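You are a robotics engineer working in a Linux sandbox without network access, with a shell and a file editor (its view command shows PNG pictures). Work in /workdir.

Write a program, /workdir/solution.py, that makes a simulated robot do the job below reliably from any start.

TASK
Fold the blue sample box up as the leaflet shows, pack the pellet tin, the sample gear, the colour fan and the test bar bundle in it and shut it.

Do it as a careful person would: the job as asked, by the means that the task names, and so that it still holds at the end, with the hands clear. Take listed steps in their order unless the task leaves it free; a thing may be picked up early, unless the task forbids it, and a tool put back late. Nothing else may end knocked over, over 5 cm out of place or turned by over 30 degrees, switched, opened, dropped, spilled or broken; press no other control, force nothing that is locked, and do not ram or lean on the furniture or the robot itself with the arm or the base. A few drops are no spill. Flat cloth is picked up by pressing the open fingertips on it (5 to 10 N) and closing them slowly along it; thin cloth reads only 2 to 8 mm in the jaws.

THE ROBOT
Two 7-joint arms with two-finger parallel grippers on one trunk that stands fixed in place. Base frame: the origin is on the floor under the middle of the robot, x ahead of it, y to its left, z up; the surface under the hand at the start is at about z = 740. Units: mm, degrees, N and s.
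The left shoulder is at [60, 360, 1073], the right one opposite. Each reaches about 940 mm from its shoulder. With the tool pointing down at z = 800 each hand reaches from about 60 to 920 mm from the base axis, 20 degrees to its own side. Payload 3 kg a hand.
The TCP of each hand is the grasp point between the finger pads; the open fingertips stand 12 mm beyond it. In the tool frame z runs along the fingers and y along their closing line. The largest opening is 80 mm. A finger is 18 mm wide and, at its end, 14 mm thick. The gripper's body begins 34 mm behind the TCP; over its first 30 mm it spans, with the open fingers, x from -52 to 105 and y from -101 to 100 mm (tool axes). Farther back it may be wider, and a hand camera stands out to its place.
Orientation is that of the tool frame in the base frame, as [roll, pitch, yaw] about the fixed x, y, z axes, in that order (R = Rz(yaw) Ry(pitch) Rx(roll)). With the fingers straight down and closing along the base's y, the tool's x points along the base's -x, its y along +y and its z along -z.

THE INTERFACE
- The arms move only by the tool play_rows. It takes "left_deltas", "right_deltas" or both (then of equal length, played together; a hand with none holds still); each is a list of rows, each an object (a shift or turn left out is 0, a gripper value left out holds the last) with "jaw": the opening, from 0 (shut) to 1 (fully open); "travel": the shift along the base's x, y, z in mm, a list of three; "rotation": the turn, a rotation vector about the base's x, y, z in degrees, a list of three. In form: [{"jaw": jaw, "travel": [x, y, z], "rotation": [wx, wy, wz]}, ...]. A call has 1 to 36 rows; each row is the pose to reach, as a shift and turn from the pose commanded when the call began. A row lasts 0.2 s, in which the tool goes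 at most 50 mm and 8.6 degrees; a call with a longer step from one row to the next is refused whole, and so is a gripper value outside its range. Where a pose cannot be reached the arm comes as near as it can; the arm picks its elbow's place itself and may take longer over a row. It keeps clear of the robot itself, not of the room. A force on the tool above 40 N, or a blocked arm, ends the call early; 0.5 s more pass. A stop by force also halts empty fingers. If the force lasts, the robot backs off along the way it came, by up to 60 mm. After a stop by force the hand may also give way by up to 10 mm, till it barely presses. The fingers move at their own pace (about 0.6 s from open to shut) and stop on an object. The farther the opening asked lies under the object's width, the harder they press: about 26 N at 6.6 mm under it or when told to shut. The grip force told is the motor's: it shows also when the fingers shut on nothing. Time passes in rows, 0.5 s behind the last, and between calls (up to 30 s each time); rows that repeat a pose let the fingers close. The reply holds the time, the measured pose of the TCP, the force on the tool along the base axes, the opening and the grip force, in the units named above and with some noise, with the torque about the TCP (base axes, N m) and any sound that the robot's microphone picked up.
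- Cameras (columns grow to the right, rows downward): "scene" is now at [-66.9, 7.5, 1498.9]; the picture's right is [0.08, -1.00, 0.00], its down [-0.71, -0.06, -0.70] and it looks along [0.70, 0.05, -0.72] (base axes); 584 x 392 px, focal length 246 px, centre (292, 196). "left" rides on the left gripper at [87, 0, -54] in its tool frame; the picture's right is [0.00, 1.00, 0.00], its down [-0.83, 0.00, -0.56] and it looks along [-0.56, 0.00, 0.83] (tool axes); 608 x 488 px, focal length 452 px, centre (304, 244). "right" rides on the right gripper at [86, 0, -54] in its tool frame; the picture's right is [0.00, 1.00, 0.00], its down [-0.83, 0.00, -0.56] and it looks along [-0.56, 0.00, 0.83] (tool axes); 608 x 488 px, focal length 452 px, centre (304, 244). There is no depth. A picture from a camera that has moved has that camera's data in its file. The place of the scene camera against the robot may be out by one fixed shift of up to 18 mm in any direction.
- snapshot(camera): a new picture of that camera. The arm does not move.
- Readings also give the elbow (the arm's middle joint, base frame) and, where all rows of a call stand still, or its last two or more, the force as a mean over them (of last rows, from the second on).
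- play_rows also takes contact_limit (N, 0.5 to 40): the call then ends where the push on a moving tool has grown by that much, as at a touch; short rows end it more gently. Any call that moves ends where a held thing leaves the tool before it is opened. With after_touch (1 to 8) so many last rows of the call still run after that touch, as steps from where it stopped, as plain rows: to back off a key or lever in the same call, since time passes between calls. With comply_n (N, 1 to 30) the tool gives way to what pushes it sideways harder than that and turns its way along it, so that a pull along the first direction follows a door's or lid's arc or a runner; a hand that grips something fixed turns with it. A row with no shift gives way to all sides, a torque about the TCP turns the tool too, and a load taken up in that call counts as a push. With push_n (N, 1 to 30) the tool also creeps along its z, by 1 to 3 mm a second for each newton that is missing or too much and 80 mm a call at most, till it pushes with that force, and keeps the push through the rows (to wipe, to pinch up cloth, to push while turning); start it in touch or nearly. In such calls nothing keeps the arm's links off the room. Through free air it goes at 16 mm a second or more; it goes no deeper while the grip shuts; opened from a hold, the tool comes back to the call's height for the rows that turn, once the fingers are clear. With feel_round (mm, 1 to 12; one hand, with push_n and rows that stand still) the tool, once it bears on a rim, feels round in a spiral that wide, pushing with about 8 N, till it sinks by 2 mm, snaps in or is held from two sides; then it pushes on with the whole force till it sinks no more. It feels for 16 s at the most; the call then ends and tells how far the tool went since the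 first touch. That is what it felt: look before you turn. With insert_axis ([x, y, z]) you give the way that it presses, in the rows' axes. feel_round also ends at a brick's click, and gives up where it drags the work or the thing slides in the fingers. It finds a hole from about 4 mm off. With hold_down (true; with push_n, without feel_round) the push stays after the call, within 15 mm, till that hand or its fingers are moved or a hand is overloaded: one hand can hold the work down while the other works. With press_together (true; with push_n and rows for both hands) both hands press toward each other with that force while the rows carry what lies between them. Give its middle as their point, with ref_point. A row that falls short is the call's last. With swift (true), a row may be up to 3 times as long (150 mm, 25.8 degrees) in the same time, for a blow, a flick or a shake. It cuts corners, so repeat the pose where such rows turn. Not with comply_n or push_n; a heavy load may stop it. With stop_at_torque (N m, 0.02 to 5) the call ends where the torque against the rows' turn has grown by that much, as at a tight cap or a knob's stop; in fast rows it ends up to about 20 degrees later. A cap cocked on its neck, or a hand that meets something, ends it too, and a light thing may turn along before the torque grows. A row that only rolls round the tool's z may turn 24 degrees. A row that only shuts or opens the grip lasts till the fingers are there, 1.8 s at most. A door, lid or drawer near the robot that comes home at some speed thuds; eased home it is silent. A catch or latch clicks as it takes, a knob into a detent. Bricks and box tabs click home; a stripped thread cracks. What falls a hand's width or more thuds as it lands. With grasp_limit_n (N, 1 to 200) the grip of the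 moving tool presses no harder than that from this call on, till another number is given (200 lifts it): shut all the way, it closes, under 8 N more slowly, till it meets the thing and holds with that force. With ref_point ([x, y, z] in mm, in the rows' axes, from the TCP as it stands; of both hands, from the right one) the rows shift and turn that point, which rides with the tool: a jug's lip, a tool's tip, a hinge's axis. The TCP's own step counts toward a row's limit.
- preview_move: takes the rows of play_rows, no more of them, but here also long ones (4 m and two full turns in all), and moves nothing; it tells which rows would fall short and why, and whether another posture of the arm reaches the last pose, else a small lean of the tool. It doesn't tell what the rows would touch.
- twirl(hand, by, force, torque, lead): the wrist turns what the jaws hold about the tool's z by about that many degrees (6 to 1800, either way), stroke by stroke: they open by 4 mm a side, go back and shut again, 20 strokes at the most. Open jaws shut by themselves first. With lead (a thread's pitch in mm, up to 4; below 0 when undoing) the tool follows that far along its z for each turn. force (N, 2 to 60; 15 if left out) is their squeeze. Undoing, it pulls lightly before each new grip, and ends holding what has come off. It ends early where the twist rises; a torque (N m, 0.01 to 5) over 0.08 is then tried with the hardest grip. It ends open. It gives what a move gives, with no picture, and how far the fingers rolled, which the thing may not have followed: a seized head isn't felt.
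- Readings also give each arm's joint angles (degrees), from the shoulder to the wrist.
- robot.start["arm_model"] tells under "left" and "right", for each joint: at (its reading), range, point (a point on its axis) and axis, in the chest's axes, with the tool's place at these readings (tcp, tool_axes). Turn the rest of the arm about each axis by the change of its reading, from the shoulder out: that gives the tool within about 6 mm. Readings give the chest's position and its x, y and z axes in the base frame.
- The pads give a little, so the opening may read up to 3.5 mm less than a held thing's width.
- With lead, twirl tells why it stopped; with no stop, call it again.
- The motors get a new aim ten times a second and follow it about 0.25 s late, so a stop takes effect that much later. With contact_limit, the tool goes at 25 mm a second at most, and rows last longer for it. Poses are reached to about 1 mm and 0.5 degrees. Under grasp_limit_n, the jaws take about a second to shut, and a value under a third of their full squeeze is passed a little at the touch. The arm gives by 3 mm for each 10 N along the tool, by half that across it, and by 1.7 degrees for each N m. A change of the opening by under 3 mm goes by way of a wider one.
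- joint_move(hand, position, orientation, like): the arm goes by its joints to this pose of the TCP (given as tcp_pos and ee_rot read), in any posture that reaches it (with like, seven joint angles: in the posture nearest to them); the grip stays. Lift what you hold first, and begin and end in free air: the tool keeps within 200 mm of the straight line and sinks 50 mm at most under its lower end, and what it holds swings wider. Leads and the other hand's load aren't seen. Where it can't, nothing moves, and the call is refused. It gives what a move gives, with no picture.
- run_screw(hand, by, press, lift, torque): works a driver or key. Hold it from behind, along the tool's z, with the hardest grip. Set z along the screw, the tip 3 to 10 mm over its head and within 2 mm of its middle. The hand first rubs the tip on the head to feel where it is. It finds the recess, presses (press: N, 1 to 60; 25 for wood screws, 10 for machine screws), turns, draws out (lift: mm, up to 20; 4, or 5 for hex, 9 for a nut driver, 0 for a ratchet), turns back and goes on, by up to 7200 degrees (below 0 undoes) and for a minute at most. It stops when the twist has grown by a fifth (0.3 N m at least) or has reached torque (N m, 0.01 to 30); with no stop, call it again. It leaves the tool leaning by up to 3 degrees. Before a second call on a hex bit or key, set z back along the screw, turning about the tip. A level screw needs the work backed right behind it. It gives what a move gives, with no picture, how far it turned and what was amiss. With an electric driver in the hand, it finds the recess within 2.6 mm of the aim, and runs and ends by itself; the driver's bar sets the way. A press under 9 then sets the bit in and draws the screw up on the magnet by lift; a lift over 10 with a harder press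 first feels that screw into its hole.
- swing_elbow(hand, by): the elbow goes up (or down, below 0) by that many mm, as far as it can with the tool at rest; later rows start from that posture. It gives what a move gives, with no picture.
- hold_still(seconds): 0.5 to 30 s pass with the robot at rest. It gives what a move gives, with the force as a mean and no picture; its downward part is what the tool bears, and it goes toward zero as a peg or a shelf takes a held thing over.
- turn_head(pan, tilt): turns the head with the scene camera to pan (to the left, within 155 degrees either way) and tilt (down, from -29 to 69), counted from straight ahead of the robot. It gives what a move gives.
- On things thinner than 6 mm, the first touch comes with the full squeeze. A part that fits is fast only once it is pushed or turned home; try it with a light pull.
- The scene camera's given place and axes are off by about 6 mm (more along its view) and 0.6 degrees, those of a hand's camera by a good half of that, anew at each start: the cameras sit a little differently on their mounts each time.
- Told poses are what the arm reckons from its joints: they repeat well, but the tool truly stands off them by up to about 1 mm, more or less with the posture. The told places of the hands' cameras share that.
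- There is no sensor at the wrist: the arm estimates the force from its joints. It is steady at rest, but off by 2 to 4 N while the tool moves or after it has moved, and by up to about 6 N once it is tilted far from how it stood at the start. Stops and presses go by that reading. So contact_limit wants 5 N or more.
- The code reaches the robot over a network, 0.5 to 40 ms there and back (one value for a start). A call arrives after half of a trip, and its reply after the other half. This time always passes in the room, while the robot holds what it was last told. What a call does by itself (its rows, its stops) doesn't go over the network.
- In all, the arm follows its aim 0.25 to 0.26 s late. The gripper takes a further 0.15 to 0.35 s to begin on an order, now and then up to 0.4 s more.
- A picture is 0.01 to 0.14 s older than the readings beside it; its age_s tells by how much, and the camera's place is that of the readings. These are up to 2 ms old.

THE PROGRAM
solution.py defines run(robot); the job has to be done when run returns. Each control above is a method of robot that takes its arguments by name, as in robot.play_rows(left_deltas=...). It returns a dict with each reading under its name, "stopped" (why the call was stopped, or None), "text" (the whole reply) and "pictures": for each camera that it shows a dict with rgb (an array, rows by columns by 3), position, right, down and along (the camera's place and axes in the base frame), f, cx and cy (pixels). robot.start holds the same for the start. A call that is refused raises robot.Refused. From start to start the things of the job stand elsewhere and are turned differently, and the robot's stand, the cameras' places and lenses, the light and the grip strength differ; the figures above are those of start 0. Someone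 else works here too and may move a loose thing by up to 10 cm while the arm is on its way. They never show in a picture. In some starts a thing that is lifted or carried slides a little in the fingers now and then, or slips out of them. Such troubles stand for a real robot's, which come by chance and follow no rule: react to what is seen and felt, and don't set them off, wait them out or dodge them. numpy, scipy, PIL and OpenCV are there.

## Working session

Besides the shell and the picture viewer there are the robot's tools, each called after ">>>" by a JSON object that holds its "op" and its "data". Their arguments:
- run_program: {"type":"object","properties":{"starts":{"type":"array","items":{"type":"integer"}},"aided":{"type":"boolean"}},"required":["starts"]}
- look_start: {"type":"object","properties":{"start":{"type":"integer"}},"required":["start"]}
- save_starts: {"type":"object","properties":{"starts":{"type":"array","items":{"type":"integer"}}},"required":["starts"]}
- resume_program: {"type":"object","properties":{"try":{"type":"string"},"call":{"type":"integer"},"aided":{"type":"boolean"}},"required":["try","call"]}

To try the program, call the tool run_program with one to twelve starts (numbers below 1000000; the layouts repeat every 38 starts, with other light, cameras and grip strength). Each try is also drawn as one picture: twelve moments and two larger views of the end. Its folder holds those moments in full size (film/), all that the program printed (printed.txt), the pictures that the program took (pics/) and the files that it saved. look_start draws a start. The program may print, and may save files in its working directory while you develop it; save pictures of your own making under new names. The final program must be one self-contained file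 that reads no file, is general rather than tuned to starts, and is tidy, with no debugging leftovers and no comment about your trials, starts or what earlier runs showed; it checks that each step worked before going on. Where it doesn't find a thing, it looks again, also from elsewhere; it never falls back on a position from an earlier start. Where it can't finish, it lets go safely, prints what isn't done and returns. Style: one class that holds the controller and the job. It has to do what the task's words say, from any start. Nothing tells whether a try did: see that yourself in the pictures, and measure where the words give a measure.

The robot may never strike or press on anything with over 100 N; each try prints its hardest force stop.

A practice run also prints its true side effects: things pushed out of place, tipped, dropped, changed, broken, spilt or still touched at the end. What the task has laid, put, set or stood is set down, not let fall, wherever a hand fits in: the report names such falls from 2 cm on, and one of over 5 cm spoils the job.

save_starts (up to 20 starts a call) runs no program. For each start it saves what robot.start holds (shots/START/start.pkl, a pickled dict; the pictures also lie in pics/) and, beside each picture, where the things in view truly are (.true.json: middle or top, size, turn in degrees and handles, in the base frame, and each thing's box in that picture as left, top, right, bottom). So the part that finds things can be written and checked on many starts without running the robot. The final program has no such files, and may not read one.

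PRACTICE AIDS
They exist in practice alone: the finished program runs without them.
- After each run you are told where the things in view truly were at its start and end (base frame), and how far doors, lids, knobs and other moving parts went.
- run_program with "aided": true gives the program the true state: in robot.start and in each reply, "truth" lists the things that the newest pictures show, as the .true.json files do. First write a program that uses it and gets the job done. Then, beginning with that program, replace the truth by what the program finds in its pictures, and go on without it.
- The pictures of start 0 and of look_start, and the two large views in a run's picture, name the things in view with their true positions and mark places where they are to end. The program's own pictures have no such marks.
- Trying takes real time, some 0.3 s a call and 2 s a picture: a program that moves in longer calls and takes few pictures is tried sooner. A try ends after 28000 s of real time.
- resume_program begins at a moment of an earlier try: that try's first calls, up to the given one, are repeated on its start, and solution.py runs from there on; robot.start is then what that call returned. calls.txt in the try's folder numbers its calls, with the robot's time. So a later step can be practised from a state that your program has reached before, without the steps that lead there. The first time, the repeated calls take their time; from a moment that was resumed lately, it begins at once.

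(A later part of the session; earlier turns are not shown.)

View /workdir/pics/m.png

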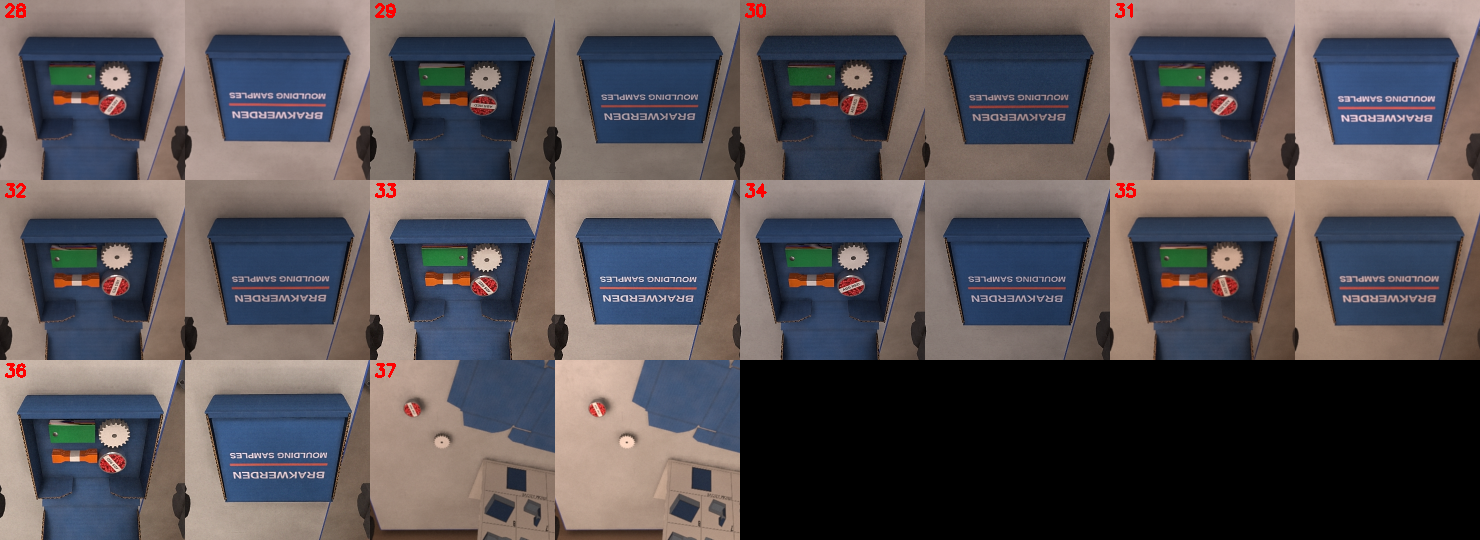

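```bash
cd /workdir && ls && wc -l src/*.py && cat b.sh && cat src/a_head.py src/b_motion.py
```

```text
D23.pkl
b.sh
core0.py
dev.py
devlib.py
ed.py
ends.py
exp.py
exp_all.py
exp_data.py
exp_front.py
exp_pair.py
exp_tuck.py
final.py
final_077.py
fitc.py
k2.py
k3.py
k4.py
k5.py
kin.py
last.sh
lib0.py
looks.py
mont.py
off.py
ortho.py
pics
runs
sh.py
shots
show_truth.py
solution.py
src
src_068
src_076
start0
steps.py
sum.sh
t1.py
t10.py
t11.py
t12.py
t13.py
t14.py
t15.py
t2.py
t3.py
t4.py
t5.py
t6.py
t7.py
t8.py
t9.py
tail.py
tops.py
x1.py
x2.py
x3.py
x4.py
  128 src/a_head.py
  145 src/b_motion.py
   98 src/d_vision.py
   78 src/e_room.py
   91 src/f_look.py
  185 src/g_items.py
  236 src/h_fold.py
   77 src/i_job.py
 1038 total
cd /workdir; cat src/*.py > final.py; cat final.py dev.py $1 > solution.py; python -m pyflakes final.py 2>/dev/null; python -c "import solution" && rm -f log.txt
"""Folds the blue sample box, packs the four samples in it and shuts it.

Places are given in the box's frame: u runs across the blank, away from the robot, v along it toward
the lid, z up from the table. A hand's place is that of the middle between its fingertips.
"""
import re
from contextlib import suppress
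from functools import partial
from itertools import product, starmap

import cv2
import numpy as np
from scipy.optimize import least_squares
from scipy.spatial.transform import Rotation

HANDS = ("left", "right")
CAMERAS = ("left", "right", "scene")
SIDE = {"left": 1, "right": -1}
SHOULDER = {"left": np.array([60.0, 360.0]), "right": np.array([60.0, -360.0])}
TABLE = 740.0
TIP = 12.0
UP = np.array([0.0, 0.0, 1.0])
REACH = 770.0
# Where each hand looks at the box from, and a posture there that leaves the arms room beside each other.
HOME = {"left": np.array([0, 290, 230]), "right": np.array([0, -150, 230])}
POSTURE = {"left": [-15, -6, 22, 138, 3, 46, -82], "right": [-8, 6, 32, 126, -4, 49, -66]}
# The hand behind its fingers as boxes: bounds along the tool's x, its y, and back from the fingertips.
BODY = [(-20, 20, -102, 102, 45, 76), (-32, 32, -102, 102, 76, 112), (-50, 50, -50, 50, 112, 300),
        (-52, -20, -18, 18, 50, 100), (68, 105, -22, 22, 48, 95), (20, 90, -15, 15, 80, 115)]

# Outlines: (distance from the crease, one end, other end).
SIDE_WALL = [(0, -83.3, 83.3), (51, -83.3, 83.3)]
FAR_EAR = [(0, 94.5, 140.5), (38.7, 94.5, 140.5), (59, 94.5, 130.8)]
NEAR_EAR = [(distance, -high, -low) for distance, low, high in FAR_EAR]
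WING = [(0, 144, 295.3), (15, 149.3, 289.4), (29, 165.2, 283.8), (43.1, 191.4, 278.2)]
# Panel: parent, outward direction in the flat blank, the crease's distance from the floor's middle, outline.
PANELS = {
    "floor": (None, (0, 1), -86.5, [(0, -91.5, 91.5), (173, -91.5, 91.5)]),
    "far side": ("floor", (1, 0), 91.5, SIDE_WALL),
    "near side": ("floor", (-1, 0), 91.5, SIDE_WALL),
    "far front ear": ("far side", (0, -1), 83.3, FAR_EAR),
    "far back ear": ("far side", (0, 1), 83.3, FAR_EAR),
    "near front ear": ("near side", (0, -1), 83.3, NEAR_EAR),
    "near back ear": ("near side", (0, 1), 83.3, NEAR_EAR),
    "front wall": ("floor", (0, -1), 86.5, [(0, -91.5, 91.5), (50.9, -91.5, 91.5)]),
    "wall top": ("front wall", (0, -1), 137.4, [(0, -88.5, 88.5), (6.8, -88.5, 88.5)]),
    "inner wall": ("wall top", (0, -1), 144.2, [(0, -88.5, 88.5), (48.6, -86, 86)]),
    "back wall": ("floor", (0, 1), 86.5, [(0, -91.5, 91.5), (51.2, -91.5, 91.5)]),
    "lid": ("back wall", (0, 1), 137.7, [(0, -87, 87), (163, -87, 87)]),
    "far wing": ("lid", (1, 0), 87, WING),
    "near wing": ("lid", (-1, 0), 87, WING),
    "flap": ("lid", (0, 1), 300.7, [(0, -82.8, 82.8), (43.7, -70.7, 70.7)]),
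}
ROLLED = ("front wall", "wall top", "inner wall")
LOCKED = (90, 82, 97)
# The least angle at which each crease has to rest for the later steps to work.
ENOUGH = {"far side": 86, "near side": 86, "far front ear": 70, "near front ear": 70, "far back ear": 70,
          "near back ear": 70, "front wall": 80, "far wing": 89, "near wing": 89, "flap": 48, "back wall": 27}
# Sample: length, width where it is gripped, height at which its colour shows.
ITEMS = {"pellet tin": (46, 48, 18), "sample gear": (46, 46, 16),
         "colour fan": (70, 34, 15), "test bar bundle": (75, 12, 8)}
BERTHS = {"pellet tin": (-38, 30), "sample gear": (-38, -27), "colour fan": (31, -28), "test bar bundle": (31, 24)}
# Ways to come down on a sample: lean toward the shoulder, lean about the closing line, height over the usual.
APPROACHES = [(0, 0, 0), (0, 0, 6), (8, 0, 0), (16, 0, 0), (24, 0, 0), (8, 16, 0), (12, 24, 0), (12, 34, 0)]
# The leaflet's lean, its dark drawings as ellipses on its face, and points on its face and stand.
SLOPE = 35.0
DRAWINGS = [(-101, 54, 34, 34), (100, 59, 41, 30), (-155, 153, 40, 22), (150, 226, 42, 14)]
LEAFLET = np.array([(8 + 0.7 * z, y, z) for z in range(0, 266, 22) for y in range(-210, 211, 15)]
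                   + [(x, y, z) for z in range(0, 266, 22) for y in (-210, 210) for x in range(200, int(0.7 * z), -20)])


def cos(angle):
    return np.cos(np.radians(angle))


def sin(angle):
    return np.sin(np.radians(angle))


def turn(x=0.0, y=0.0, z=0.0):
    return Rotation.from_rotvec([x, y, z], degrees=True).as_matrix()


def stance(yaw=0.0, lean_u=0.0, lean_v=0.0):
    """Axes of a hand that points down. At yaw 0 its camera faces the robot's side; a lean tips its top that way."""
    return turn(-lean_v, lean_u) @ turn(z=yaw) @ np.diag([-1.0, 1.0, -1.0])


def foremost(axes, direction, gap=0.0):
    """The offset from the middle between the fingertips to their part that lies foremost along direction."""
    along = np.array(direction, float) @ axes[:, :2]
    return axes[:, :2] @ (np.sign(along) * (np.abs(along) > 0.2) * [8.7, 14 + gap / 2])


def sag(axes, gap=0.0):
    """How far the fingertips' lowest corner lies under the middle between them."""
    return np.abs(axes[2, :2]) @ [8.7, 14 + gap / 2]


def placed(points, pose):
    """Base coordinates of points on a thing that lies on the table at pose (x, y, yaw)."""
    return np.asarray(points, float) @ turn(z=pose[2]).T + [pose[0], pose[1], TABLE]


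def within(points, pose):
    return (np.asarray(points, float) - [pose[0], pose[1], TABLE]) @ turn(z=pose[2])


def shape(angles):
    """Corners of both faces of each panel, for these crease angles."""
    frames, faces = {None: (np.eye(3), 1.5 * UP)}, {}
    for name, (parent, out, crease, outline) in PANELS.items():
        out, along = np.array([*out, 0.0]), np.abs([out[1], out[0], 0.0])
        axes, shift = frames[parent]
        fold = turn(angles[name] * out[1], -angles[name] * out[0])
        axes, shift = frames[name] = axes @ fold, shift + crease * axes @ (out - fold @ out)
        ring = np.array([(d, a) for d, a, _ in outline] + [(d, b) for d, _, b in outline[::-1]])
        middle = ((ring + [crease, 0]) @ [out, along]) @ axes.T + shift
        faces[name] = np.array([middle + 1.5 * axes[:, 2], middle - 1.5 * axes[:, 2]])
    return faces


def sample(image, pixels):
    """The image's values at an array (rows, columns, 2) of pixel places; zero outside it."""
    pixels = pixels.astype(np.float32)
    return cv2.remap(image, pixels[..., 0], pixels[..., 1], cv2.INTER_LINEAR)


class BoxPacker:
    """The controller and the job. A step that doesn't go as planned raises RuntimeError."""

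    def __init__(self, robot):
        self.robot, self.reading = robot, robot.start
        self.aim = {hand: self.measured(hand) for hand in HANDS}
        self.gap = dict.fromkeys(HANDS, 80.0)
        self.carrier = self.origin = None
        self.finished, self.clicks = True, 0
        self.white = {camera: np.ones(3) for camera in CAMERAS}
        self.mounts = {camera: np.zeros(6) for camera in CAMERAS}
        self.pose = np.array([600.0, 0.0, 0.0])
        self.angles = dict.fromkeys(PANELS, 0.0)
        self.crease = -86.5
        self.table = self.leaflet = self.workplace = None
        self.items = {}

    # Moving

    def measured(self, hand):
        axes = Rotation.from_euler("xyz", self.reading[hand + "_ee_rot"], degrees=True).as_matrix()
        return np.array(self.reading[hand + "_tcp_pos"], float), axes

    def tip(self, hand, aimed=False):
        place, axes = self.aim[hand] if aimed else self.measured(hand)
        return within(place + TIP * axes[:, 2], self.pose)

    def overreach(self, hand, tip, axes):
        return max(0.0, np.linalg.norm(placed(tip - 220 * axes[:, 2], self.pose)[:2] - SHOULDER[hand]) - REACH)

    def play(self, rows, **options):
        """Plays rows of (TCP, axes, gap), given in the base frame."""
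        while any(rows.values()):
            deltas = {hand + "_deltas": [
                {"travel": (place - self.aim[hand][0]).tolist(), "jaw": float(np.clip(gap / 80, 0, 1)),
                 "rotation": Rotation.from_matrix(axes @ self.aim[hand][1].T).as_rotvec(degrees=True).tolist()}
                for place, axes, gap in rows[hand][:36]] for hand in rows}
            self.reading = self.robot.play_rows(**deltas, **options)
            self.clicks += self.reading["text"].count("click")
            stop = self.reading["stopped"] or ("out of reach" if "out of reach" in self.reading["text"] else "")
            done = int(re.search(r"row (\d+)|$", stop).group(1) or 1) if stop else 36
            for hand in rows:
                *self.aim[hand], self.gap[hand] = rows[hand][:done][-1]
            if stop:
                self.aim = {hand: self.measured(hand) for hand in HANDS}
                if self.carrier or "left the tool" not in stop:
                    raise RuntimeError(stop)
            rows = {hand: rows[hand][done - bool(stop):] for hand in rows}

    def move(self, ways, speed=200.0, dwell=0, **options):
        """Moves each hand through its waypoints (tip, stance, gap); what a waypoint leaves out stays as it is."""
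        rows = {hand: [(*self.aim[hand], self.gap[hand])] for hand in ways}
        for waypoints in zip(*ways.values()):
            legs, count = {}, 1
            for hand, waypoint in zip(ways, waypoints):
                place, axes, gap = rows[hand][-1]
                tip, new_axes, new_gap = (*waypoint, None, None)[:3]
                new_axes = axes if new_axes is None else turn(z=self.pose[2]) @ new_axes
                shift = placed(tip, self.pose) - TIP * new_axes[:, 2] - place
                swing = Rotation.from_matrix(new_axes @ axes.T).as_rotvec(degrees=True)
                legs[hand] = shift, swing, 0 if new_gap is None else new_gap - gap
                count = max(count, np.ceil(np.linalg.norm(shift) * 5 / speed), np.ceil(np.linalg.norm(swing) / 7.5))
            for hand, (shift, swing, opening) in legs.items():
                place, axes, gap = rows[hand][-1]
                rows[hand] += [(place + part * shift, turn(*part * swing) @ axes, gap + part * opening)
                               for part in np.arange(1, count + 1) / count]
        self.play({hand: way[1:] + way[-1:] * dwell for hand, way in rows.items()}, **options)

    def go(self, hand, *waypoints, **options):
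        self.move({hand: waypoints}, **options)

    def wait(self, seconds):
        self.reading = self.robot.hold_still(seconds=seconds)

    def ease(self, hands):
        """Slowly takes the load off those of the hands that press on something."""
        self.move({hand: [(self.tip(hand),)] for hand in hands
                   if np.linalg.norm(self.tip(hand) - self.tip(hand, True)) > 3}, speed=25)

    def hop(self, targets, height=80.0):
        """Takes hands to their targets by way of this height. Each turns where it is farther from the other."""
        self.ease(targets)
        ways = {}
        for hand, (tip, axes, gap) in targets.items():
            here, there = np.maximum([self.tip(hand, True), tip], [-np.inf, -np.inf, height])
            if len(targets) == 1:
                ways[hand] = [(here,), (there, axes, gap), (tip,)]
            elif here[2] >= there[2]:
                ways[hand] = [(here,), ([there[0], here[1], min(here[2], 280)], axes, gap), (there,), (tip,)]
            else:
                ways[hand] = [(here,), ([here[0], *there[1:]],), (there, axes, gap), (tip,)]
        self.move(ways, dwell=1)
        self.aim.update({hand: self.measured(hand) for hand in targets})

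    def home(self):
        """Takes both hands to where they overlook the box."""
        top = max(corners[..., 2].max() for corners in shape(self.angles).values())
        self.hop({hand: (HOME[hand] - [1.5 * self.overreach(hand, HOME[hand], stance()), 0, 0],
                         stance(-90 * SIDE[hand]), 80) for hand in HANDS}, np.clip(top + 30, 110, 225))
        for hand in HANDS:
            if abs(self.reading[hand + "_joint angles"][2] - POSTURE[hand][2]) > 14:
                with suppress(self.robot.Refused):
                    self.reading = self.robot.joint_move(hand=hand, position=self.reading[hand + "_tcp_pos"],
                                                         orientation=self.reading[hand + "_ee_rot"], like=POSTURE[hand])
                    self.aim[hand] = self.measured(hand)

    def stand_by(self, *hands):
        """Raises hands to their own sides, out of the head camera's view of the table."""
        self.ease(hands)
        self.move({hand: [(np.maximum(self.tip(hand, True), [-np.inf, -np.inf, 240]),),
                          (within([390, 360 * SIDE[hand], TABLE + 478], self.pose), stance(-self.pose[2]), 80)]
                   for hand in hands}, dwell=1)

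    def give(self, hand, force):
        """How far beyond a contact the yielding arm has to aim to press with this force."""
        outward = np.r_[self.aim[hand][0][:2] - SHOULDER[hand], 0] @ turn(z=self.pose[2])
        soft = 0.6 * outward / np.linalg.norm(outward) + 0.8 * UP
        return 0.28 * np.array(force, float) + 0.3 * soft * (soft @ force)

    def hold(self, hand, spot, axes, gap, force, other=None):
        """Presses the card down at spot with one hand, while the other, if given, goes to its waypoint."""
        spot = np.array(spot, float) + UP * sag(axes, gap)
        self.hop({each: (spot + 5 * UP, axes, gap) if each == hand else other
                  for each in (HANDS if other else [hand])}, max(85, spot[2] + 30))
        unloaded, first = self.reading[hand + "_force"][2], -0.7 * force[2]
        self.go(hand, (spot - UP,), (spot - self.give(hand, first * UP),), speed=15, dwell=2)
        sunk, pressed = spot[2] - self.tip(hand)[2], self.reading[hand + "_force"][2] - unloaded
        if not -2.5 < sunk < 4.2:
            raise RuntimeError("the card isn't where the holding hand came down")
        self.go(hand, (spot - sunk * UP + self.give(hand, force) / max(1, pressed / (first + 1)),), speed=15)

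    def feel_table(self, hand, level):
        """Touches what lies under the fingertips, known to be this high; gives their reading for the table top."""
        self.go(hand, ([*self.tip(hand, True)[:2], level + sag(self.aim[hand][1]) - 2.6],), speed=12, dwell=1)
        return self.tip(hand)[2] - level

    def feel_edge(self, hand, waypoint, inward):
        """Moves a finger against a card edge that it should meet at the waypoint; gives how much farther in it is."""
        self.aim[hand] = self.measured(hand)
        for depth in (2.5, 5, 7.5, 10):
            self.go(hand, (waypoint[0] + depth * inward, *waypoint[1:]), speed=12)
            if (self.tip(hand, True) - self.tip(hand)) @ inward > 1.7:
                return (self.tip(hand) - waypoint[0]) @ inward
        raise RuntimeError("the finger didn't meet the card's edge")
```

```bash
cd /workdir && cat src/d_vision.py src/e_room.py
```

```text
    # Seeing the box

    def develop(self, camera, picture):
        """A picture with its colours balanced on the grey table, and with the blue card marked."""
        rgb = cv2.GaussianBlur(picture["rgb"].astype(np.float32), (0, 0), 0.6) + 1
        grey = rgb[(rgb.min(2) > 0.68 * rgb.max(2)) & (rgb.min(2) > 70) & (rgb.max(2) < 250)]
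        if len(grey) > 0.1 * rgb[..., 0].size:
            self.white[camera] = np.median(grey / grey.mean(1, keepdims=True), axis=0)
        rgb /= self.white[camera]
        red, green, blue = cv2.split(cv2.GaussianBlur(rgb, (0, 0), 0.7))
        card = np.clip(((blue - red) / (blue + red + 12) - 0.08) / 0.14, 0, 1)
        card *= np.clip(((green - red) / (np.abs(blue - red) + 1) - 0.15) / 0.1, 0, 1)
        axes = np.array([picture["right"], picture["down"], picture["along"]]).T
        return dict(picture, camera=camera, rgb=rgb, card=card, axes=axes, pale=rgb[..., 0] - 0.5 * rgb[..., 2])

    def project(self, view, points):
        mount = self.mounts[view["camera"]]
        seen = ((points - view["position"]) @ view["axes"] - mount[:3]) @ turn(*mount[3:])
        return seen[..., :2] / np.maximum(seen[..., 2:], 20) * view["f"] + [view["cx"] - 0.5, view["cy"] - 0.5]

    def silhouette(self, view, faces):
        mask = np.zeros(view["card"].shape, np.uint8)
        for corners in faces.values():
            pixels = self.project(view, placed(corners, self.pose)).reshape(-1, 2)
            cv2.fillConvexPoly(mask, cv2.convexHull(np.int32(16 * pixels)), 1, cv2.LINE_8, 4)
        return mask

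    def rim(self, view, reach):
        """Pairs points on the box's expected outline with the nearest card edge in the picture.

        Gives for each its weights on the corners, its normal and the edge's offset, and the share found.
        """
        faces = shape(self.angles)
        corners = placed(np.concatenate([f.reshape(-1, 3) for f in faces.values()]), self.pose)
        pixels, unit = self.project(view, corners), np.eye(len(corners))
        weights, normals, first = [], [], 0
        for count in (f.shape[1] for f in faces.values()):
            middle = pixels[first:first + count].mean(0)
            for ends in first + np.c_[np.arange(count), np.roll(np.arange(count), -1)]:
                run = pixels[ends[1]] - pixels[ends[0]]
                length = np.linalg.norm(run) + 1e-6
                normal = np.array([run[1], -run[0]]) / length
                normal *= np.sign(normal @ (pixels[ends[0]] - middle))
                ends = ends + count * ((pixels[ends + count] - pixels[ends]).sum(0) @ normal > 0)
                parts = np.linspace(0, 1, 2 + min(int(length / 7), 24))[1:-1, None]
                weights.append((1 - parts) * unit[ends[0]] + parts * unit[ends[1]])
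                normals.append(np.tile(normal, (len(parts), 1)))
            first += 2 * count
        weights, normals = np.concatenate(weights), np.concatenate(normals)
        points, steps = weights @ pixels, np.arange(-reach - 3, reach + 3.1, 0.25)
        lines = points[:, None] + steps[:, None] * normals[:, None]
        free = ~sample(self.silhouette(view, faces), lines[:, steps > 1.6]).any(1)
        free &= ((lines > 1) & (lines < np.array(view["card"].shape[::-1]) - 2)).all((1, 2))
        if view["camera"] in HANDS:
            free &= (points[:, 1] < 0.74 * len(view["card"])) | (np.abs(points[:, 0] - view["cx"]) < 0.27 * view["f"])
        pale, card = sample(view["pale"], lines), sample(view["card"], lines)
        rise = cv2.GaussianBlur(pale[:, 16:-8] - pale[:, 8:-16], (9, 1), 2)
        rise *= (np.maximum(card[:, :-24], card[:, 6:-18]) > 0.3) & (card[:, 24:] < 0.3) & (pale[:, 24:] > 24)
        best = rise.argmax(1)
        found = free & (rise.max(1) > 12) & (best > 0) & (best < rise.shape[1] - 1)
        offsets = (points * normals).sum(1) + steps[12 + best]
        return weights[found], normals[found], offsets[found], (found.sum() + 5) / (free.sum() + 8)

    def fit(self, views, creases=(), calibrate=False, reaches=(16, 8, 4, 3)):
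        """Refines the box's pose, these crease angles and, if asked, the cameras' mounts on the card's outline.

        Gives the share of the outline that each hand's picture bears out.
        """
        cameras = CAMERAS if calibrate else ()
        doubt = np.ravel([np.repeat([6.0, 0.5] if camera == "scene" else [2.5, 0.3], 3) for camera in cameras])
        expected = np.array([self.angles[name] for name in creases])

        def misfit(values, rims):
            self.pose, angles, mounts = np.split(values, [3, 3 + len(creases)])
            self.angles.update(zip(creases, angles))
            self.mounts.update(zip(cameras, mounts.reshape(-1, 6)))
            corners = placed(np.concatenate([f.reshape(-1, 3) for f in shape(self.angles).values()]), self.pose)
            off = np.concatenate([(weights @ self.project(view, corners) * normals).sum(1) - offsets
                                  for view, (weights, normals, offsets, _) in zip(views, rims)])
            return np.r_[np.sign(off) * np.sqrt(np.log1p((off / slack) ** 2)), (angles - expected) / 8, mounts / doubt]

        for reach in reaches:
            slack = reach / 4
            rims = [self.rim(view, reach / 2 if view["camera"] == "scene" else reach) for view in views]
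            start = np.concatenate([self.pose, [self.angles[n] for n in creases], *[self.mounts[c] for c in cameras]])
            misfit(least_squares(misfit, start, args=(rims,), method="lm", ftol=1e-4).x, rims)
        return np.array([self.rim(view, 2.5)[3] for view in views if view["camera"] in HANDS])

    def scan(self, views, creases, choices):
        """Of these choices for the creases' angles, takes the one that covers the blue in the pictures best."""
        def cover(choice):
            faces = shape({**self.angles, **dict(zip(creases, np.atleast_1d(choice)))})
            return sum((view["card"][self.silhouette(view, faces) > 0] - 0.5).sum() for view in views)

        now = [self.angles[name] for name in creases]
        best = max(choices, key=lambda choice: cover(choice) - np.abs(np.subtract(choice, now)).max())
        self.angles.update(zip(creases, np.atleast_1d(best)))

    def search(self, views, points, weights, pose, span, swing):
        """The pose within span and swing at which points of positive weight fall on blue and the others don't."""
        step = span / 16
        while step > 1:
            steps = np.arange(-span, span + 0.1, step)
            shifts, best = np.array(list(product(steps, steps, [0]))), []
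            for yaw in pose[2] + np.arange(-swing, swing + 0.1, step / 4):
                spots = placed(points, (*pose[:2], yaw)) + shifts[:, None]
                scores = sum(sample(view["card"], self.project(view, spots)) @ weights for view in views)
                best.append((scores.max(), *(pose[:2] + shifts[scores.argmax(), :2]), yaw))
            pose, span, swing, step = np.array(max(best)[1:]), step, step / 4, step / 3
        return pose

    def search_box(self, view, span, swing):
        points = np.array(list(product(range(-180, 181, 18), range(-230, 390, 18), [3])))
        inside = sample(self.silhouette(view, shape(self.angles)), self.project(view, placed([points], self.pose)))
        self.pose = self.search([view], points, inside[0] - 0.4, self.pose, span, swing)

    def find_leaflet(self, views):
        """Finds the leaflet by its four dark drawings."""
        across, up = np.array(list(product(range(-200, 201, 12), range(18, 250, 12)))).T
        drawn = np.any([np.hypot((across - a) / wide, (up - b) / high) < 1 for a, b, wide, high in DRAWINGS], axis=0)
        points = np.c_[up * sin(SLOPE), across, up * cos(SLOPE)]
        pose = self.search(views[-1:], points, drawn - 0.2, np.array([self.table[0, 0] + 450, 50, 0]), 300, 25)
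        self.leaflet = self.search(views, points, drawn - 0.4, pose, 20, 0.5)
        return sample(views[-1]["card"], self.project(views[-1], placed([points[drawn]], self.leaflet))).mean() > 0.45

    def find_table(self, view):
        """Finds the light table top's bounds at its dark rim."""
        def edge(start, direction):
            way = np.arange(0, 1100, 3.0)[:, None] * direction + start
            band = way[:, None] + np.arange(-90, 91, 10)[:, None] * np.cross(direction, UP)
            red = np.median(sample(view["rgb"][..., 0], self.project(view, band)), axis=1)
            dark = np.argmax(red[15:] < 0.6 * red[:-15])
            return way[15 + dark]

        front = edge(np.array([self.pose[0] + 100, self.pose[1] - 300, TABLE]), np.array([-1, 0, 0]))[0]
        right, left = (edge(np.array([front + 150, self.pose[1] + away, TABLE]), np.array([0, np.sign(away), 0]))[1]
                       for away in (-240, 340))
        self.table = np.array([[front, right], [front + 700, left]])

    def detect(self, view, name, middle, span):
        """The pose of a sample that lies on the table within span of middle, or None."""
        length, width, level = ITEMS[name]
        level += 3 * (np.abs(within([*middle[:2], TABLE], self.pose)) < 85).all()
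        step = 1.0 if span < 200 else 2.0
        steps = np.arange(-span, span, step)
        ground = np.stack(np.meshgrid(middle[0] + steps, middle[1] + steps, [TABLE + level]), -1)[:, :, 0]
        leaflet = cv2.convexHull(np.int32(self.project(view, placed(LEAFLET, self.leaflet))))
        top = sample(cv2.fillConvexPoly(view["rgb"].copy(), leaflet, 0), self.project(view, ground))
        top *= ((ground[..., :2] > self.table[0] - 25) & (ground[..., :2] < self.table[1] + 25)).all(2)[..., None]

        def disc(outer, inner=0.0):
            radius = step * np.hypot(*np.mgrid[-int(outer / step):int(outer / step) + 1,
                                               -int(outer / step):int(outer / step) + 1])
            return np.uint8((radius <= outer) & (radius >= inner))

        if name == "sample gear":
            light = cv2.GaussianBlur(top.min(2), (0, 0), 1.5 / step)
            ring, brightest = cv2.erode(light, disc(17, 9), borderValue=0), cv2.dilate(top.max(2), disc(17, 9))
            hole = (ring - light) / (ring + 20) * (ring > 0.55 * brightest)
            return np.array([*ground.reshape(-1, 3)[hole.argmax(), :2], 0]) if hole.max() > 0.15 else None
        red, green, blue = cv2.split(cv2.GaussianBlur(top, (0, 0), 1.2 / step) + 5)
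        warm, yellowish = green < 0.85 * red - 12, green - blue > 0.16 * (red - blue)
        mask = {"colour fan": (red < 0.92 * green - 10) & (blue < 0.95 * green - 6),
                "test bar bundle": warm & yellowish, "pellet tin": warm & ~yellowish}[name]
        mask = cv2.morphologyEx(np.uint8(mask), cv2.MORPH_OPEN, disc(3))
        peak = ground.reshape(-1, 3)[cv2.GaussianBlur(np.float32(mask), (0, 0), 0.4 * length / step).argmax()]
        spots = ground[mask > 0]
        spots = np.float32(spots - peak)[np.linalg.norm(spots - peak, axis=1) < 0.7 * length, :2]
        if len(spots) * step ** 2 < 0.25 * length * width:
            return None
        hull = cv2.convexHull(np.ascontiguousarray(spots))
        (x, y), (long, wide), yaw = cv2.minAreaRect(hull)
        if not 0.8 < max(long, wide) / length < 1.3 or cv2.contourArea(hull) < 0.68 * long * wide:
            return None
        return np.array([peak[0] + x, peak[1] + y, yaw + 90 * (wide > long)])
```

>>> {"op": "look_start", "data": {"start": 37}}

```text
t: 0.0
left_tcp_pos: [548.5, 156.5, 1004.7]
left_ee_rot: [180.0, 0.0, -179.9]
left_force: [0.0, 0.0, 0.0]
left_wrist_torque: [0.0, 0.0, 0.0]
left_gripper_width: 80.0
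left_gripper_force: 0.1
left_joint angles: [15.7, 1.3, 7.0, 127.3, -0.2, 51.4, 22.9]
left_elbow: [142.8, 326.1, 1387.0]
right_tcp_pos: [613.8, -290.1, 976.7]
right_ee_rot: [-180.0, 0.0, 180.0]
right_force: [0.0, 0.0, 0.0]
right_wrist_torque: [0.0, 0.0, 0.0]
right_gripper_width: 80.0
right_gripper_force: 0.0
right_joint angles: [5.4, 8.1, 1.8, 123.0, -0.3, 48.9, 7.4]
right_elbow: [186.0, -345.2, 1374.0]
chest position: [0.0, 0.1, 1073.1]
chest axes: [[1.0, 0.0004, 0.0], [-0.0004, 1.0, 0.0], [0.0, 0.0, 1.0]]
head pan, tilt: [-6.5, 48.1]
pictures: runs/079_start37/pics/000_scene.png, runs/079_start37/pics/000_right.png, runs/079_start37/pics/000_left.png
```

```bash
cd /workdir && cat src/f_look.py src/g_items.py
```

```text
    # Looking

    def shoot(self, *cameras):
        return [self.develop(camera, self.robot.snapshot(camera=camera)["pictures"][camera]) for camera in cameras]

    def note_items(self, views):
        """Updates the places of the samples that these pictures show; gives their names."""
        seen = set()
        for name in ITEMS:
            around = (self.items[name], 150) if name in self.items else (self.table.mean(0), 700)
            found = [pose for view in views if (pose := self.detect(view, name, *around)) is not None]
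            if name in self.items:
                found.sort(key=lambda pose: np.linalg.norm((pose - around[0])[:2]))
            if found:
                self.items[name] = found[0]
                seen.add(name)
        return seen

    def survey(self):
        """Finds the table, the leaflet, the blank and the samples, and calibrates the cameras on the blank."""
        for pan, tilt in ((5, 48), (20, 45), (-15, 45)):
            self.stand_by(*HANDS)
            self.reading = self.robot.turn_head(pan=pan, tilt=tilt)
            views = self.shoot(*CAMERAS)
            self.mounts = {camera: np.zeros(6) for camera in CAMERAS}
            self.pose = np.array([600 * cos(pan), 600 * sin(pan), 0])
            self.search_box(views[-1], 280, 50)
            if self.fit(views, calibrate=True).min() < 0.5:
                continue
            self.home()
            if self.fit(views + self.shoot(*HANDS), calibrate=True, reaches=(24, 12, 6, 3, 3)).min() < 0.5:
                continue
            self.find_table(views[-1])
            if self.find_leaflet(views):
                break
        else:
            raise RuntimeError("the blank and the leaflet weren't found")
        foot = placed(LEAFLET, self.leaflet)[:, 0].min()
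        self.workplace = np.array([max(min(555, foot - 250), self.table[0, 0] + 115), 10, 3])
        for name in set(ITEMS) - self.note_items(views):
            self.seek(name)

    def seek(self, name):
        """Looks for a sample over the whole table, from one place after another."""
        self.items.pop(name, None)
        self.stand_by(*HANDS)
        for x, y, z in ((390, 360, 478), (330, 220, 380), (330, 520, 380), (620, 480, 380), (620, 220, 380)):
            self.move({hand: [(within([x, y * SIDE[hand], TABLE + z], self.pose),)] for hand in HANDS}, dwell=1)
            if name in self.note_items(self.shoot(*CAMERAS)):
                return self.stand_by(*HANDS)
        raise RuntimeError(f"the {name} wasn't found")

    def guess(self, views, creases):
        """Searches the whole range of these creases' angles."""
        for name in creases:
            if name == "front wall":
                self.scan(views, ROLLED, [LOCKED, *product(range(0, 73, 6), range(0, 101, 10), [0])])
            elif name == "lid":
                self.scan(views, ("back wall", "lid"), product(range(30, 91, 5), range(0, 96, 6)))
                self.scan(views, ("flap",), range(10, 91, 5))
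            else:
                self.scan(views, (name,), range(-30 * name.endswith("ear"), 112, 3))

    def look(self, *changed):
        """Measures the box's pose and creases from above, searching widely for the creases just worked on."""
        try:
            self.home()
        except RuntimeError as trouble:
            print("Interrupted:", trouble)
            self.home()
        for again in range(3):
            if again == 2:
                self.stand_by(*HANDS)
            views = self.shoot(*CAMERAS)
            if again:
                self.search_box(views[-1], 150, 35)
            self.guess(views, changed)
            before = self.pose
            self.fit(views, reaches=(24, 12, 6))
            if np.abs(self.pose - before).max() > 4:
                self.guess(views, changed)
            creases = [name for name, angle in self.angles.items()
                       if name in changed or (angle > 3 and name not in ROLLED[1:] and not name.endswith("ear"))]
            shares = self.fit(views, creases, reaches=(10, 5, 3))
            if (shares.mean() if again else shares.min()) > 0.5:
                self.note_items(views)
                if again == 2:
                    self.home()
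                return
        raise RuntimeError("the box doesn't look as expected")

    # Handling the samples

    def spot(self, name):
        return within([*self.items[name][:2], TABLE], self.pose)

    def inside(self, name):
        return name in self.items and self.angles["front wall"] > 70 and (np.abs(self.spot(name)[:2]) < 85).all()

    def packed(self, name):
        return self.inside(name) and np.linalg.norm(self.spot(name)[:2] - BERTHS[name]) < 12

    def obstacles(self, but):
        """Points on the box, the leaflet and the other samples."""
        points = [within(placed(LEAFLET, self.leaflet), self.pose)]
        for corners in (faces.mean(0) for faces in shape(self.angles).values()):
            for low, high in zip(corners, np.roll(corners, 1, axis=0)):
                edge = np.linspace(low, high, 1 + int(np.linalg.norm(high - low) / 12), endpoint=False)
                points.extend(np.linspace(edge, corners.mean(0), 4, endpoint=False))
        for name in self.items.keys() - {but}:
            length, width, _ = ITEMS[name]
            outline = [(length * cos(a) / 1.8, max(width, 20) * sin(a) / 1.8, 19) for a in range(0, 360, 20)]
            points.append(within(placed(outline, self.items[name]), self.pose))
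        points = np.concatenate(points)
        return points[points[:, 2] > 4]

    @staticmethod
    def clearance(points, tip, axes, gap, load=None):
        """The distance of a hand, and of the sample in it, from the nearest of the points."""
        boxes = BODY + [(-9, 9, -gap / 2 - 15, gap / 2 + 15, 0, 22), (-12, 12, -gap / 2 - 24, gap / 2 + 24, 22, 45)]
        if load:
            boxes.append((-ITEMS[load][0] / 2, ITEMS[load][0] / 2, -gap / 2, gap / 2, -14, 15))
        boxes, local = np.array(boxes), ((points - tip) @ axes * [1, 1, -1])[:, None]
        return np.linalg.norm(np.maximum(boxes[:, ::2] - local, local - boxes[:, 1::2]).clip(0), axis=2).min()

    def wrist_yaw(self, hand, yaw):
        """This yaw or the opposite one, whichever suits the hand's wrist."""
        low = -90 - 45 * SIDE[hand] - self.pose[2]
        return low + np.clip((yaw - low) % 180, 2, 178)

    def choose_grasp(self, name, hands, present=None):
        """The hand, tip, stance and gap that take the sample with most room and least lean."""
        length, width, _ = ITEMS[name]
        points, gap, lie = self.obstacles(name), width + 22, self.items[name][2] - self.pose[2]
        holds = [(yaw, 0, 0) for yaw in range(0, 180, 15)]
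        if length > 1.5 * width:
            holds = list(product([lie], (0, -18, 18), (0, -24, 24)))
        grasps = []
        for hand, (yaw, askew, offset), (lean, pitch, rise) in product(hands, holds, APPROACHES):
            toward = within([*SHOULDER[hand], TABLE], self.pose) - self.spot(name)
            yaw = self.wrist_yaw(hand, yaw + askew)
            ahead = np.array([cos(yaw), sin(yaw), 0])
            axes = stance(yaw, *(lean * toward / np.linalg.norm(toward) + pitch * ahead * np.sign(ahead @ toward))[:2])
            level = 13 if self.inside(name) else 4.5 + rise + 0.8 * sag(axes, width)
            tip = self.spot(name) + [offset * cos(lie), offset * sin(lie), level]
            room = min(self.clearance(points, tip + back, axes, gap)
                       for back in (0, 50 * UP, 100 * UP, -65 * axes[:, 2], -130 * axes[:, 2]))
            sight = np.linspace(tip + 12 * UP, tip + axes @ [87, 0, -100], 12)
            hidden = np.linalg.norm(points[:, None] - sight[2:], axis=2).min() < 10
            uneven = max(0, abs(axes[2, 1]) * (14 + width) - 6)
            short = self.overreach(hand, tip, axes)
            cost = ((lean + pitch) / 2 + 2.5 * rise + abs(askew) / 1.5 + abs(offset) / 2 + 15 * (uneven + hidden)
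                    + short + short ** 2 / 8 + np.linalg.norm(toward) / 30
                    + abs(yaw + 30 * SIDE[hand]) / 60 - 12 * np.sqrt(min(room, 20)))
            cost += 0 if present is None else 8 * np.abs(axes - present[1]).max() + np.linalg.norm(tip - present[0]) / 9
            grasps.append((cost, hand, tip, axes, gap))
        return min(grasps, key=lambda grasp: grasp[0])[1:]

    def pick(self, name):
        """Looks at the sample from close by until it lies where expected, then grips it."""
        if name not in self.items:
            self.seek(name)
        hand, tip, axes, gap = self.choose_grasp(name, HANDS)
        self.stand_by(*(other for other in HANDS if other != hand))
        still = False
        for attempt, height in enumerate((190, 65, 24) * 3):
            self.hop({hand: (tip - height * axes[:, 2], axes, 80 if height > 100 else gap)}, 0 if still else 280)
            found = self.detect(self.shoot(hand)[0], name, self.items[name], 150)
            if found is not None:
                self.items[name], before = found, (tip, axes)
                _, tip, axes, gap = self.choose_grasp(name, [hand], before)
                still = np.linalg.norm(tip - before[0]) < 7 and np.abs(axes - before[1]).max() < 0.2
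                if still and attempt > 1:
                    break
            elif height > 100:
                expected, still = self.spot(name), False
                self.seek(name)
                if np.linalg.norm(self.spot(name) - expected) > 12:
                    raise RuntimeError(f"the {name} wasn't where it had been seen")
        self.go(hand, (tip + 20 * UP, axes, gap), speed=100)
        self.go(hand, (tip,), contact_limit=10)
        self.go(hand, (tip, axes, 0), dwell=2)
        if not -7 < self.reading[hand + "_gripper_width"] - ITEMS[name][1] < 9:
            self.let_go(hand)
            raise RuntimeError(f"the fingers missed the {name}")
        return hand, axes

    def let_go(self, hand):
        self.carrier = None
        tip = self.tip(hand, True)
        self.go(hand, (tip, None, min(80, self.reading[hand + "_gripper_width"] + 11)), dwell=2)
        self.go(hand, (tip + 20 * UP,), (tip + 80 * UP,), speed=100)

    def carry(self, hand, name, axes, goal, goal_axes):
        """Takes the gripped sample to the goal by the lowest free way and sets it down there."""
        points, start, width = self.obstacles(name), self.tip(hand, True), ITEMS[name][1]
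        swing = Rotation.from_matrix(goal_axes @ axes.T).as_rotvec(degrees=True)
        routes = [[start, (start + goal) / 2, goal]]
        routes += [[start, (u, max(start[1], 340), 0), (u, v, 0), (u - 60, v - 70, 0), goal]
                   for u, v in product((175, 208, 225), (130, 170))]
        ways = []
        for route in routes:
            way = []
            for leg, (here, there) in enumerate(zip(route, route[1:])):
                for part in np.linspace(0, 1, 2 + int(np.linalg.norm(np.subtract(there, here)) / 18)):
                    tip = (here + part * np.subtract(there, here)) * [1, 1, 0]
                    turned = turn(*swing * (1 if leg else part)) @ axes
                    height = next((z for z in (22, 32, 48, 62, 76, 92, 115, 140, 170, 200, 240)
                                   if self.clearance(points, tip + z * UP, turned, width, name) > 8), 290)
                    way.append((tip + height * UP, turned))
            ways.append(way)
        way = min(ways, key=lambda w: sum(tip[2] ** 2 + 2000 * self.overreach(hand, tip, a) for tip, a in w))
        heights = [tip[2] for tip, _ in way]
        way = [([*tip[:2], max(heights[max(0, i - 1):i + 3])], turned) for i, (tip, turned) in enumerate(way)]
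        self.carrier, self.origin = hand, (name, start, axes)
        self.go(hand, *way, (goal + 8 * UP,), speed=110)
        if self.reading[hand + "_gripper_width"] < 0.6 * width:
            raise RuntimeError(f"the {name} slipped out of the fingers")
        with suppress(RuntimeError):
            self.go(hand, (goal,), contact_limit=10)
        self.let_go(hand)
        self.items[name] = np.r_[placed(goal, self.pose)[:2], np.degrees(np.arctan2(*self.aim[hand][1][1::-1, 0]))]
        found = self.detect(self.shoot(hand)[0], name, self.items[name], 100)
        if found is None:
            self.seek(name)
        else:
            self.items[name] = found

    def hindrance(self, places):
        """How far samples at these places reach into the room needed to move the blank and to fold it."""
        def depth(pose, low, high):
            spots = within(np.c_[places, np.zeros(len(places))], pose)[:, :2]
            beyond = np.maximum(low - spots, spots - high)
            return 42 - np.linalg.norm(beyond.clip(0), axis=1) - beyond.max(1).clip(None, 0)

        poses = [self.pose] if self.staged() else np.linspace(self.pose, self.workplace, 6)
        return np.max([depth(pose, (-165, -225), (165, 370)) for pose in poses]
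                      + [depth(poses[-1], (-30, -280), (70, 455))], axis=0)

    def park(self, name, hand, axes):
        """Sets the gripped sample down on a free part of the table, out of the way and in easy reach."""
        places = np.array(list(product(*(np.arange(low + 55, high - 55, 12) for low, high in self.table.T))))
        others = np.array([pose[:2] for other, pose in self.items.items() if other != name])
        leaflet = placed(LEAFLET[LEAFLET[:, 2] == 0], self.leaflet)[:, :2]
        faults = [self.hindrance(places) + 25, np.linalg.norm(places - SHOULDER[hand], axis=1) - REACH + 30,
                  110 - np.linalg.norm(places[:, None] - others, axis=2).min(1),
                  130 - np.linalg.norm(places[:, None] - leaflet, axis=2).min(1),
                  (90 - np.minimum(places - self.table[0], self.table[1] - places).min(1)) / 4]
        place = places[np.argmin(12 * np.clip(faults, 0, None).sum(0) + np.hypot(*(places - self.items[name][:2]).T))]
        self.carry(hand, name, axes, within([*place, TABLE + self.tip(hand, True)[2] + 0.5], self.pose), axes)

    def in_the_way(self):
        return [name for name, pose in self.items.items()
                if not self.inside(name) and self.hindrance(pose[None, :2])[0] > 0]

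    def make_room(self):
        for _ in range(5):
            if not self.in_the_way():
                return
            for name in self.in_the_way():
                self.attempt(lambda: self.park(name, *self.pick(name)))
            self.look()
        raise RuntimeError("the samples couldn't be moved out of the way")

    def pack(self, name):
        hand, axes = self.pick(name)
        if -axes[2, 2] < cos(4) or np.linalg.norm((self.tip(hand) - self.spot(name))[:2]) > 10:
            self.park(name, hand, axes)
            hand, axes = self.pick(name)
        length, width, _ = ITEMS[name]
        yaw = 0 if length > 1.5 * width else -90 * SIDE[hand]
        self.carry(hand, name, axes, np.array([*BERTHS[name], 13.0]), stance(yaw))

    def repack(self):
        self.pack(next(name for name in ITEMS if not self.inside(name)))
```

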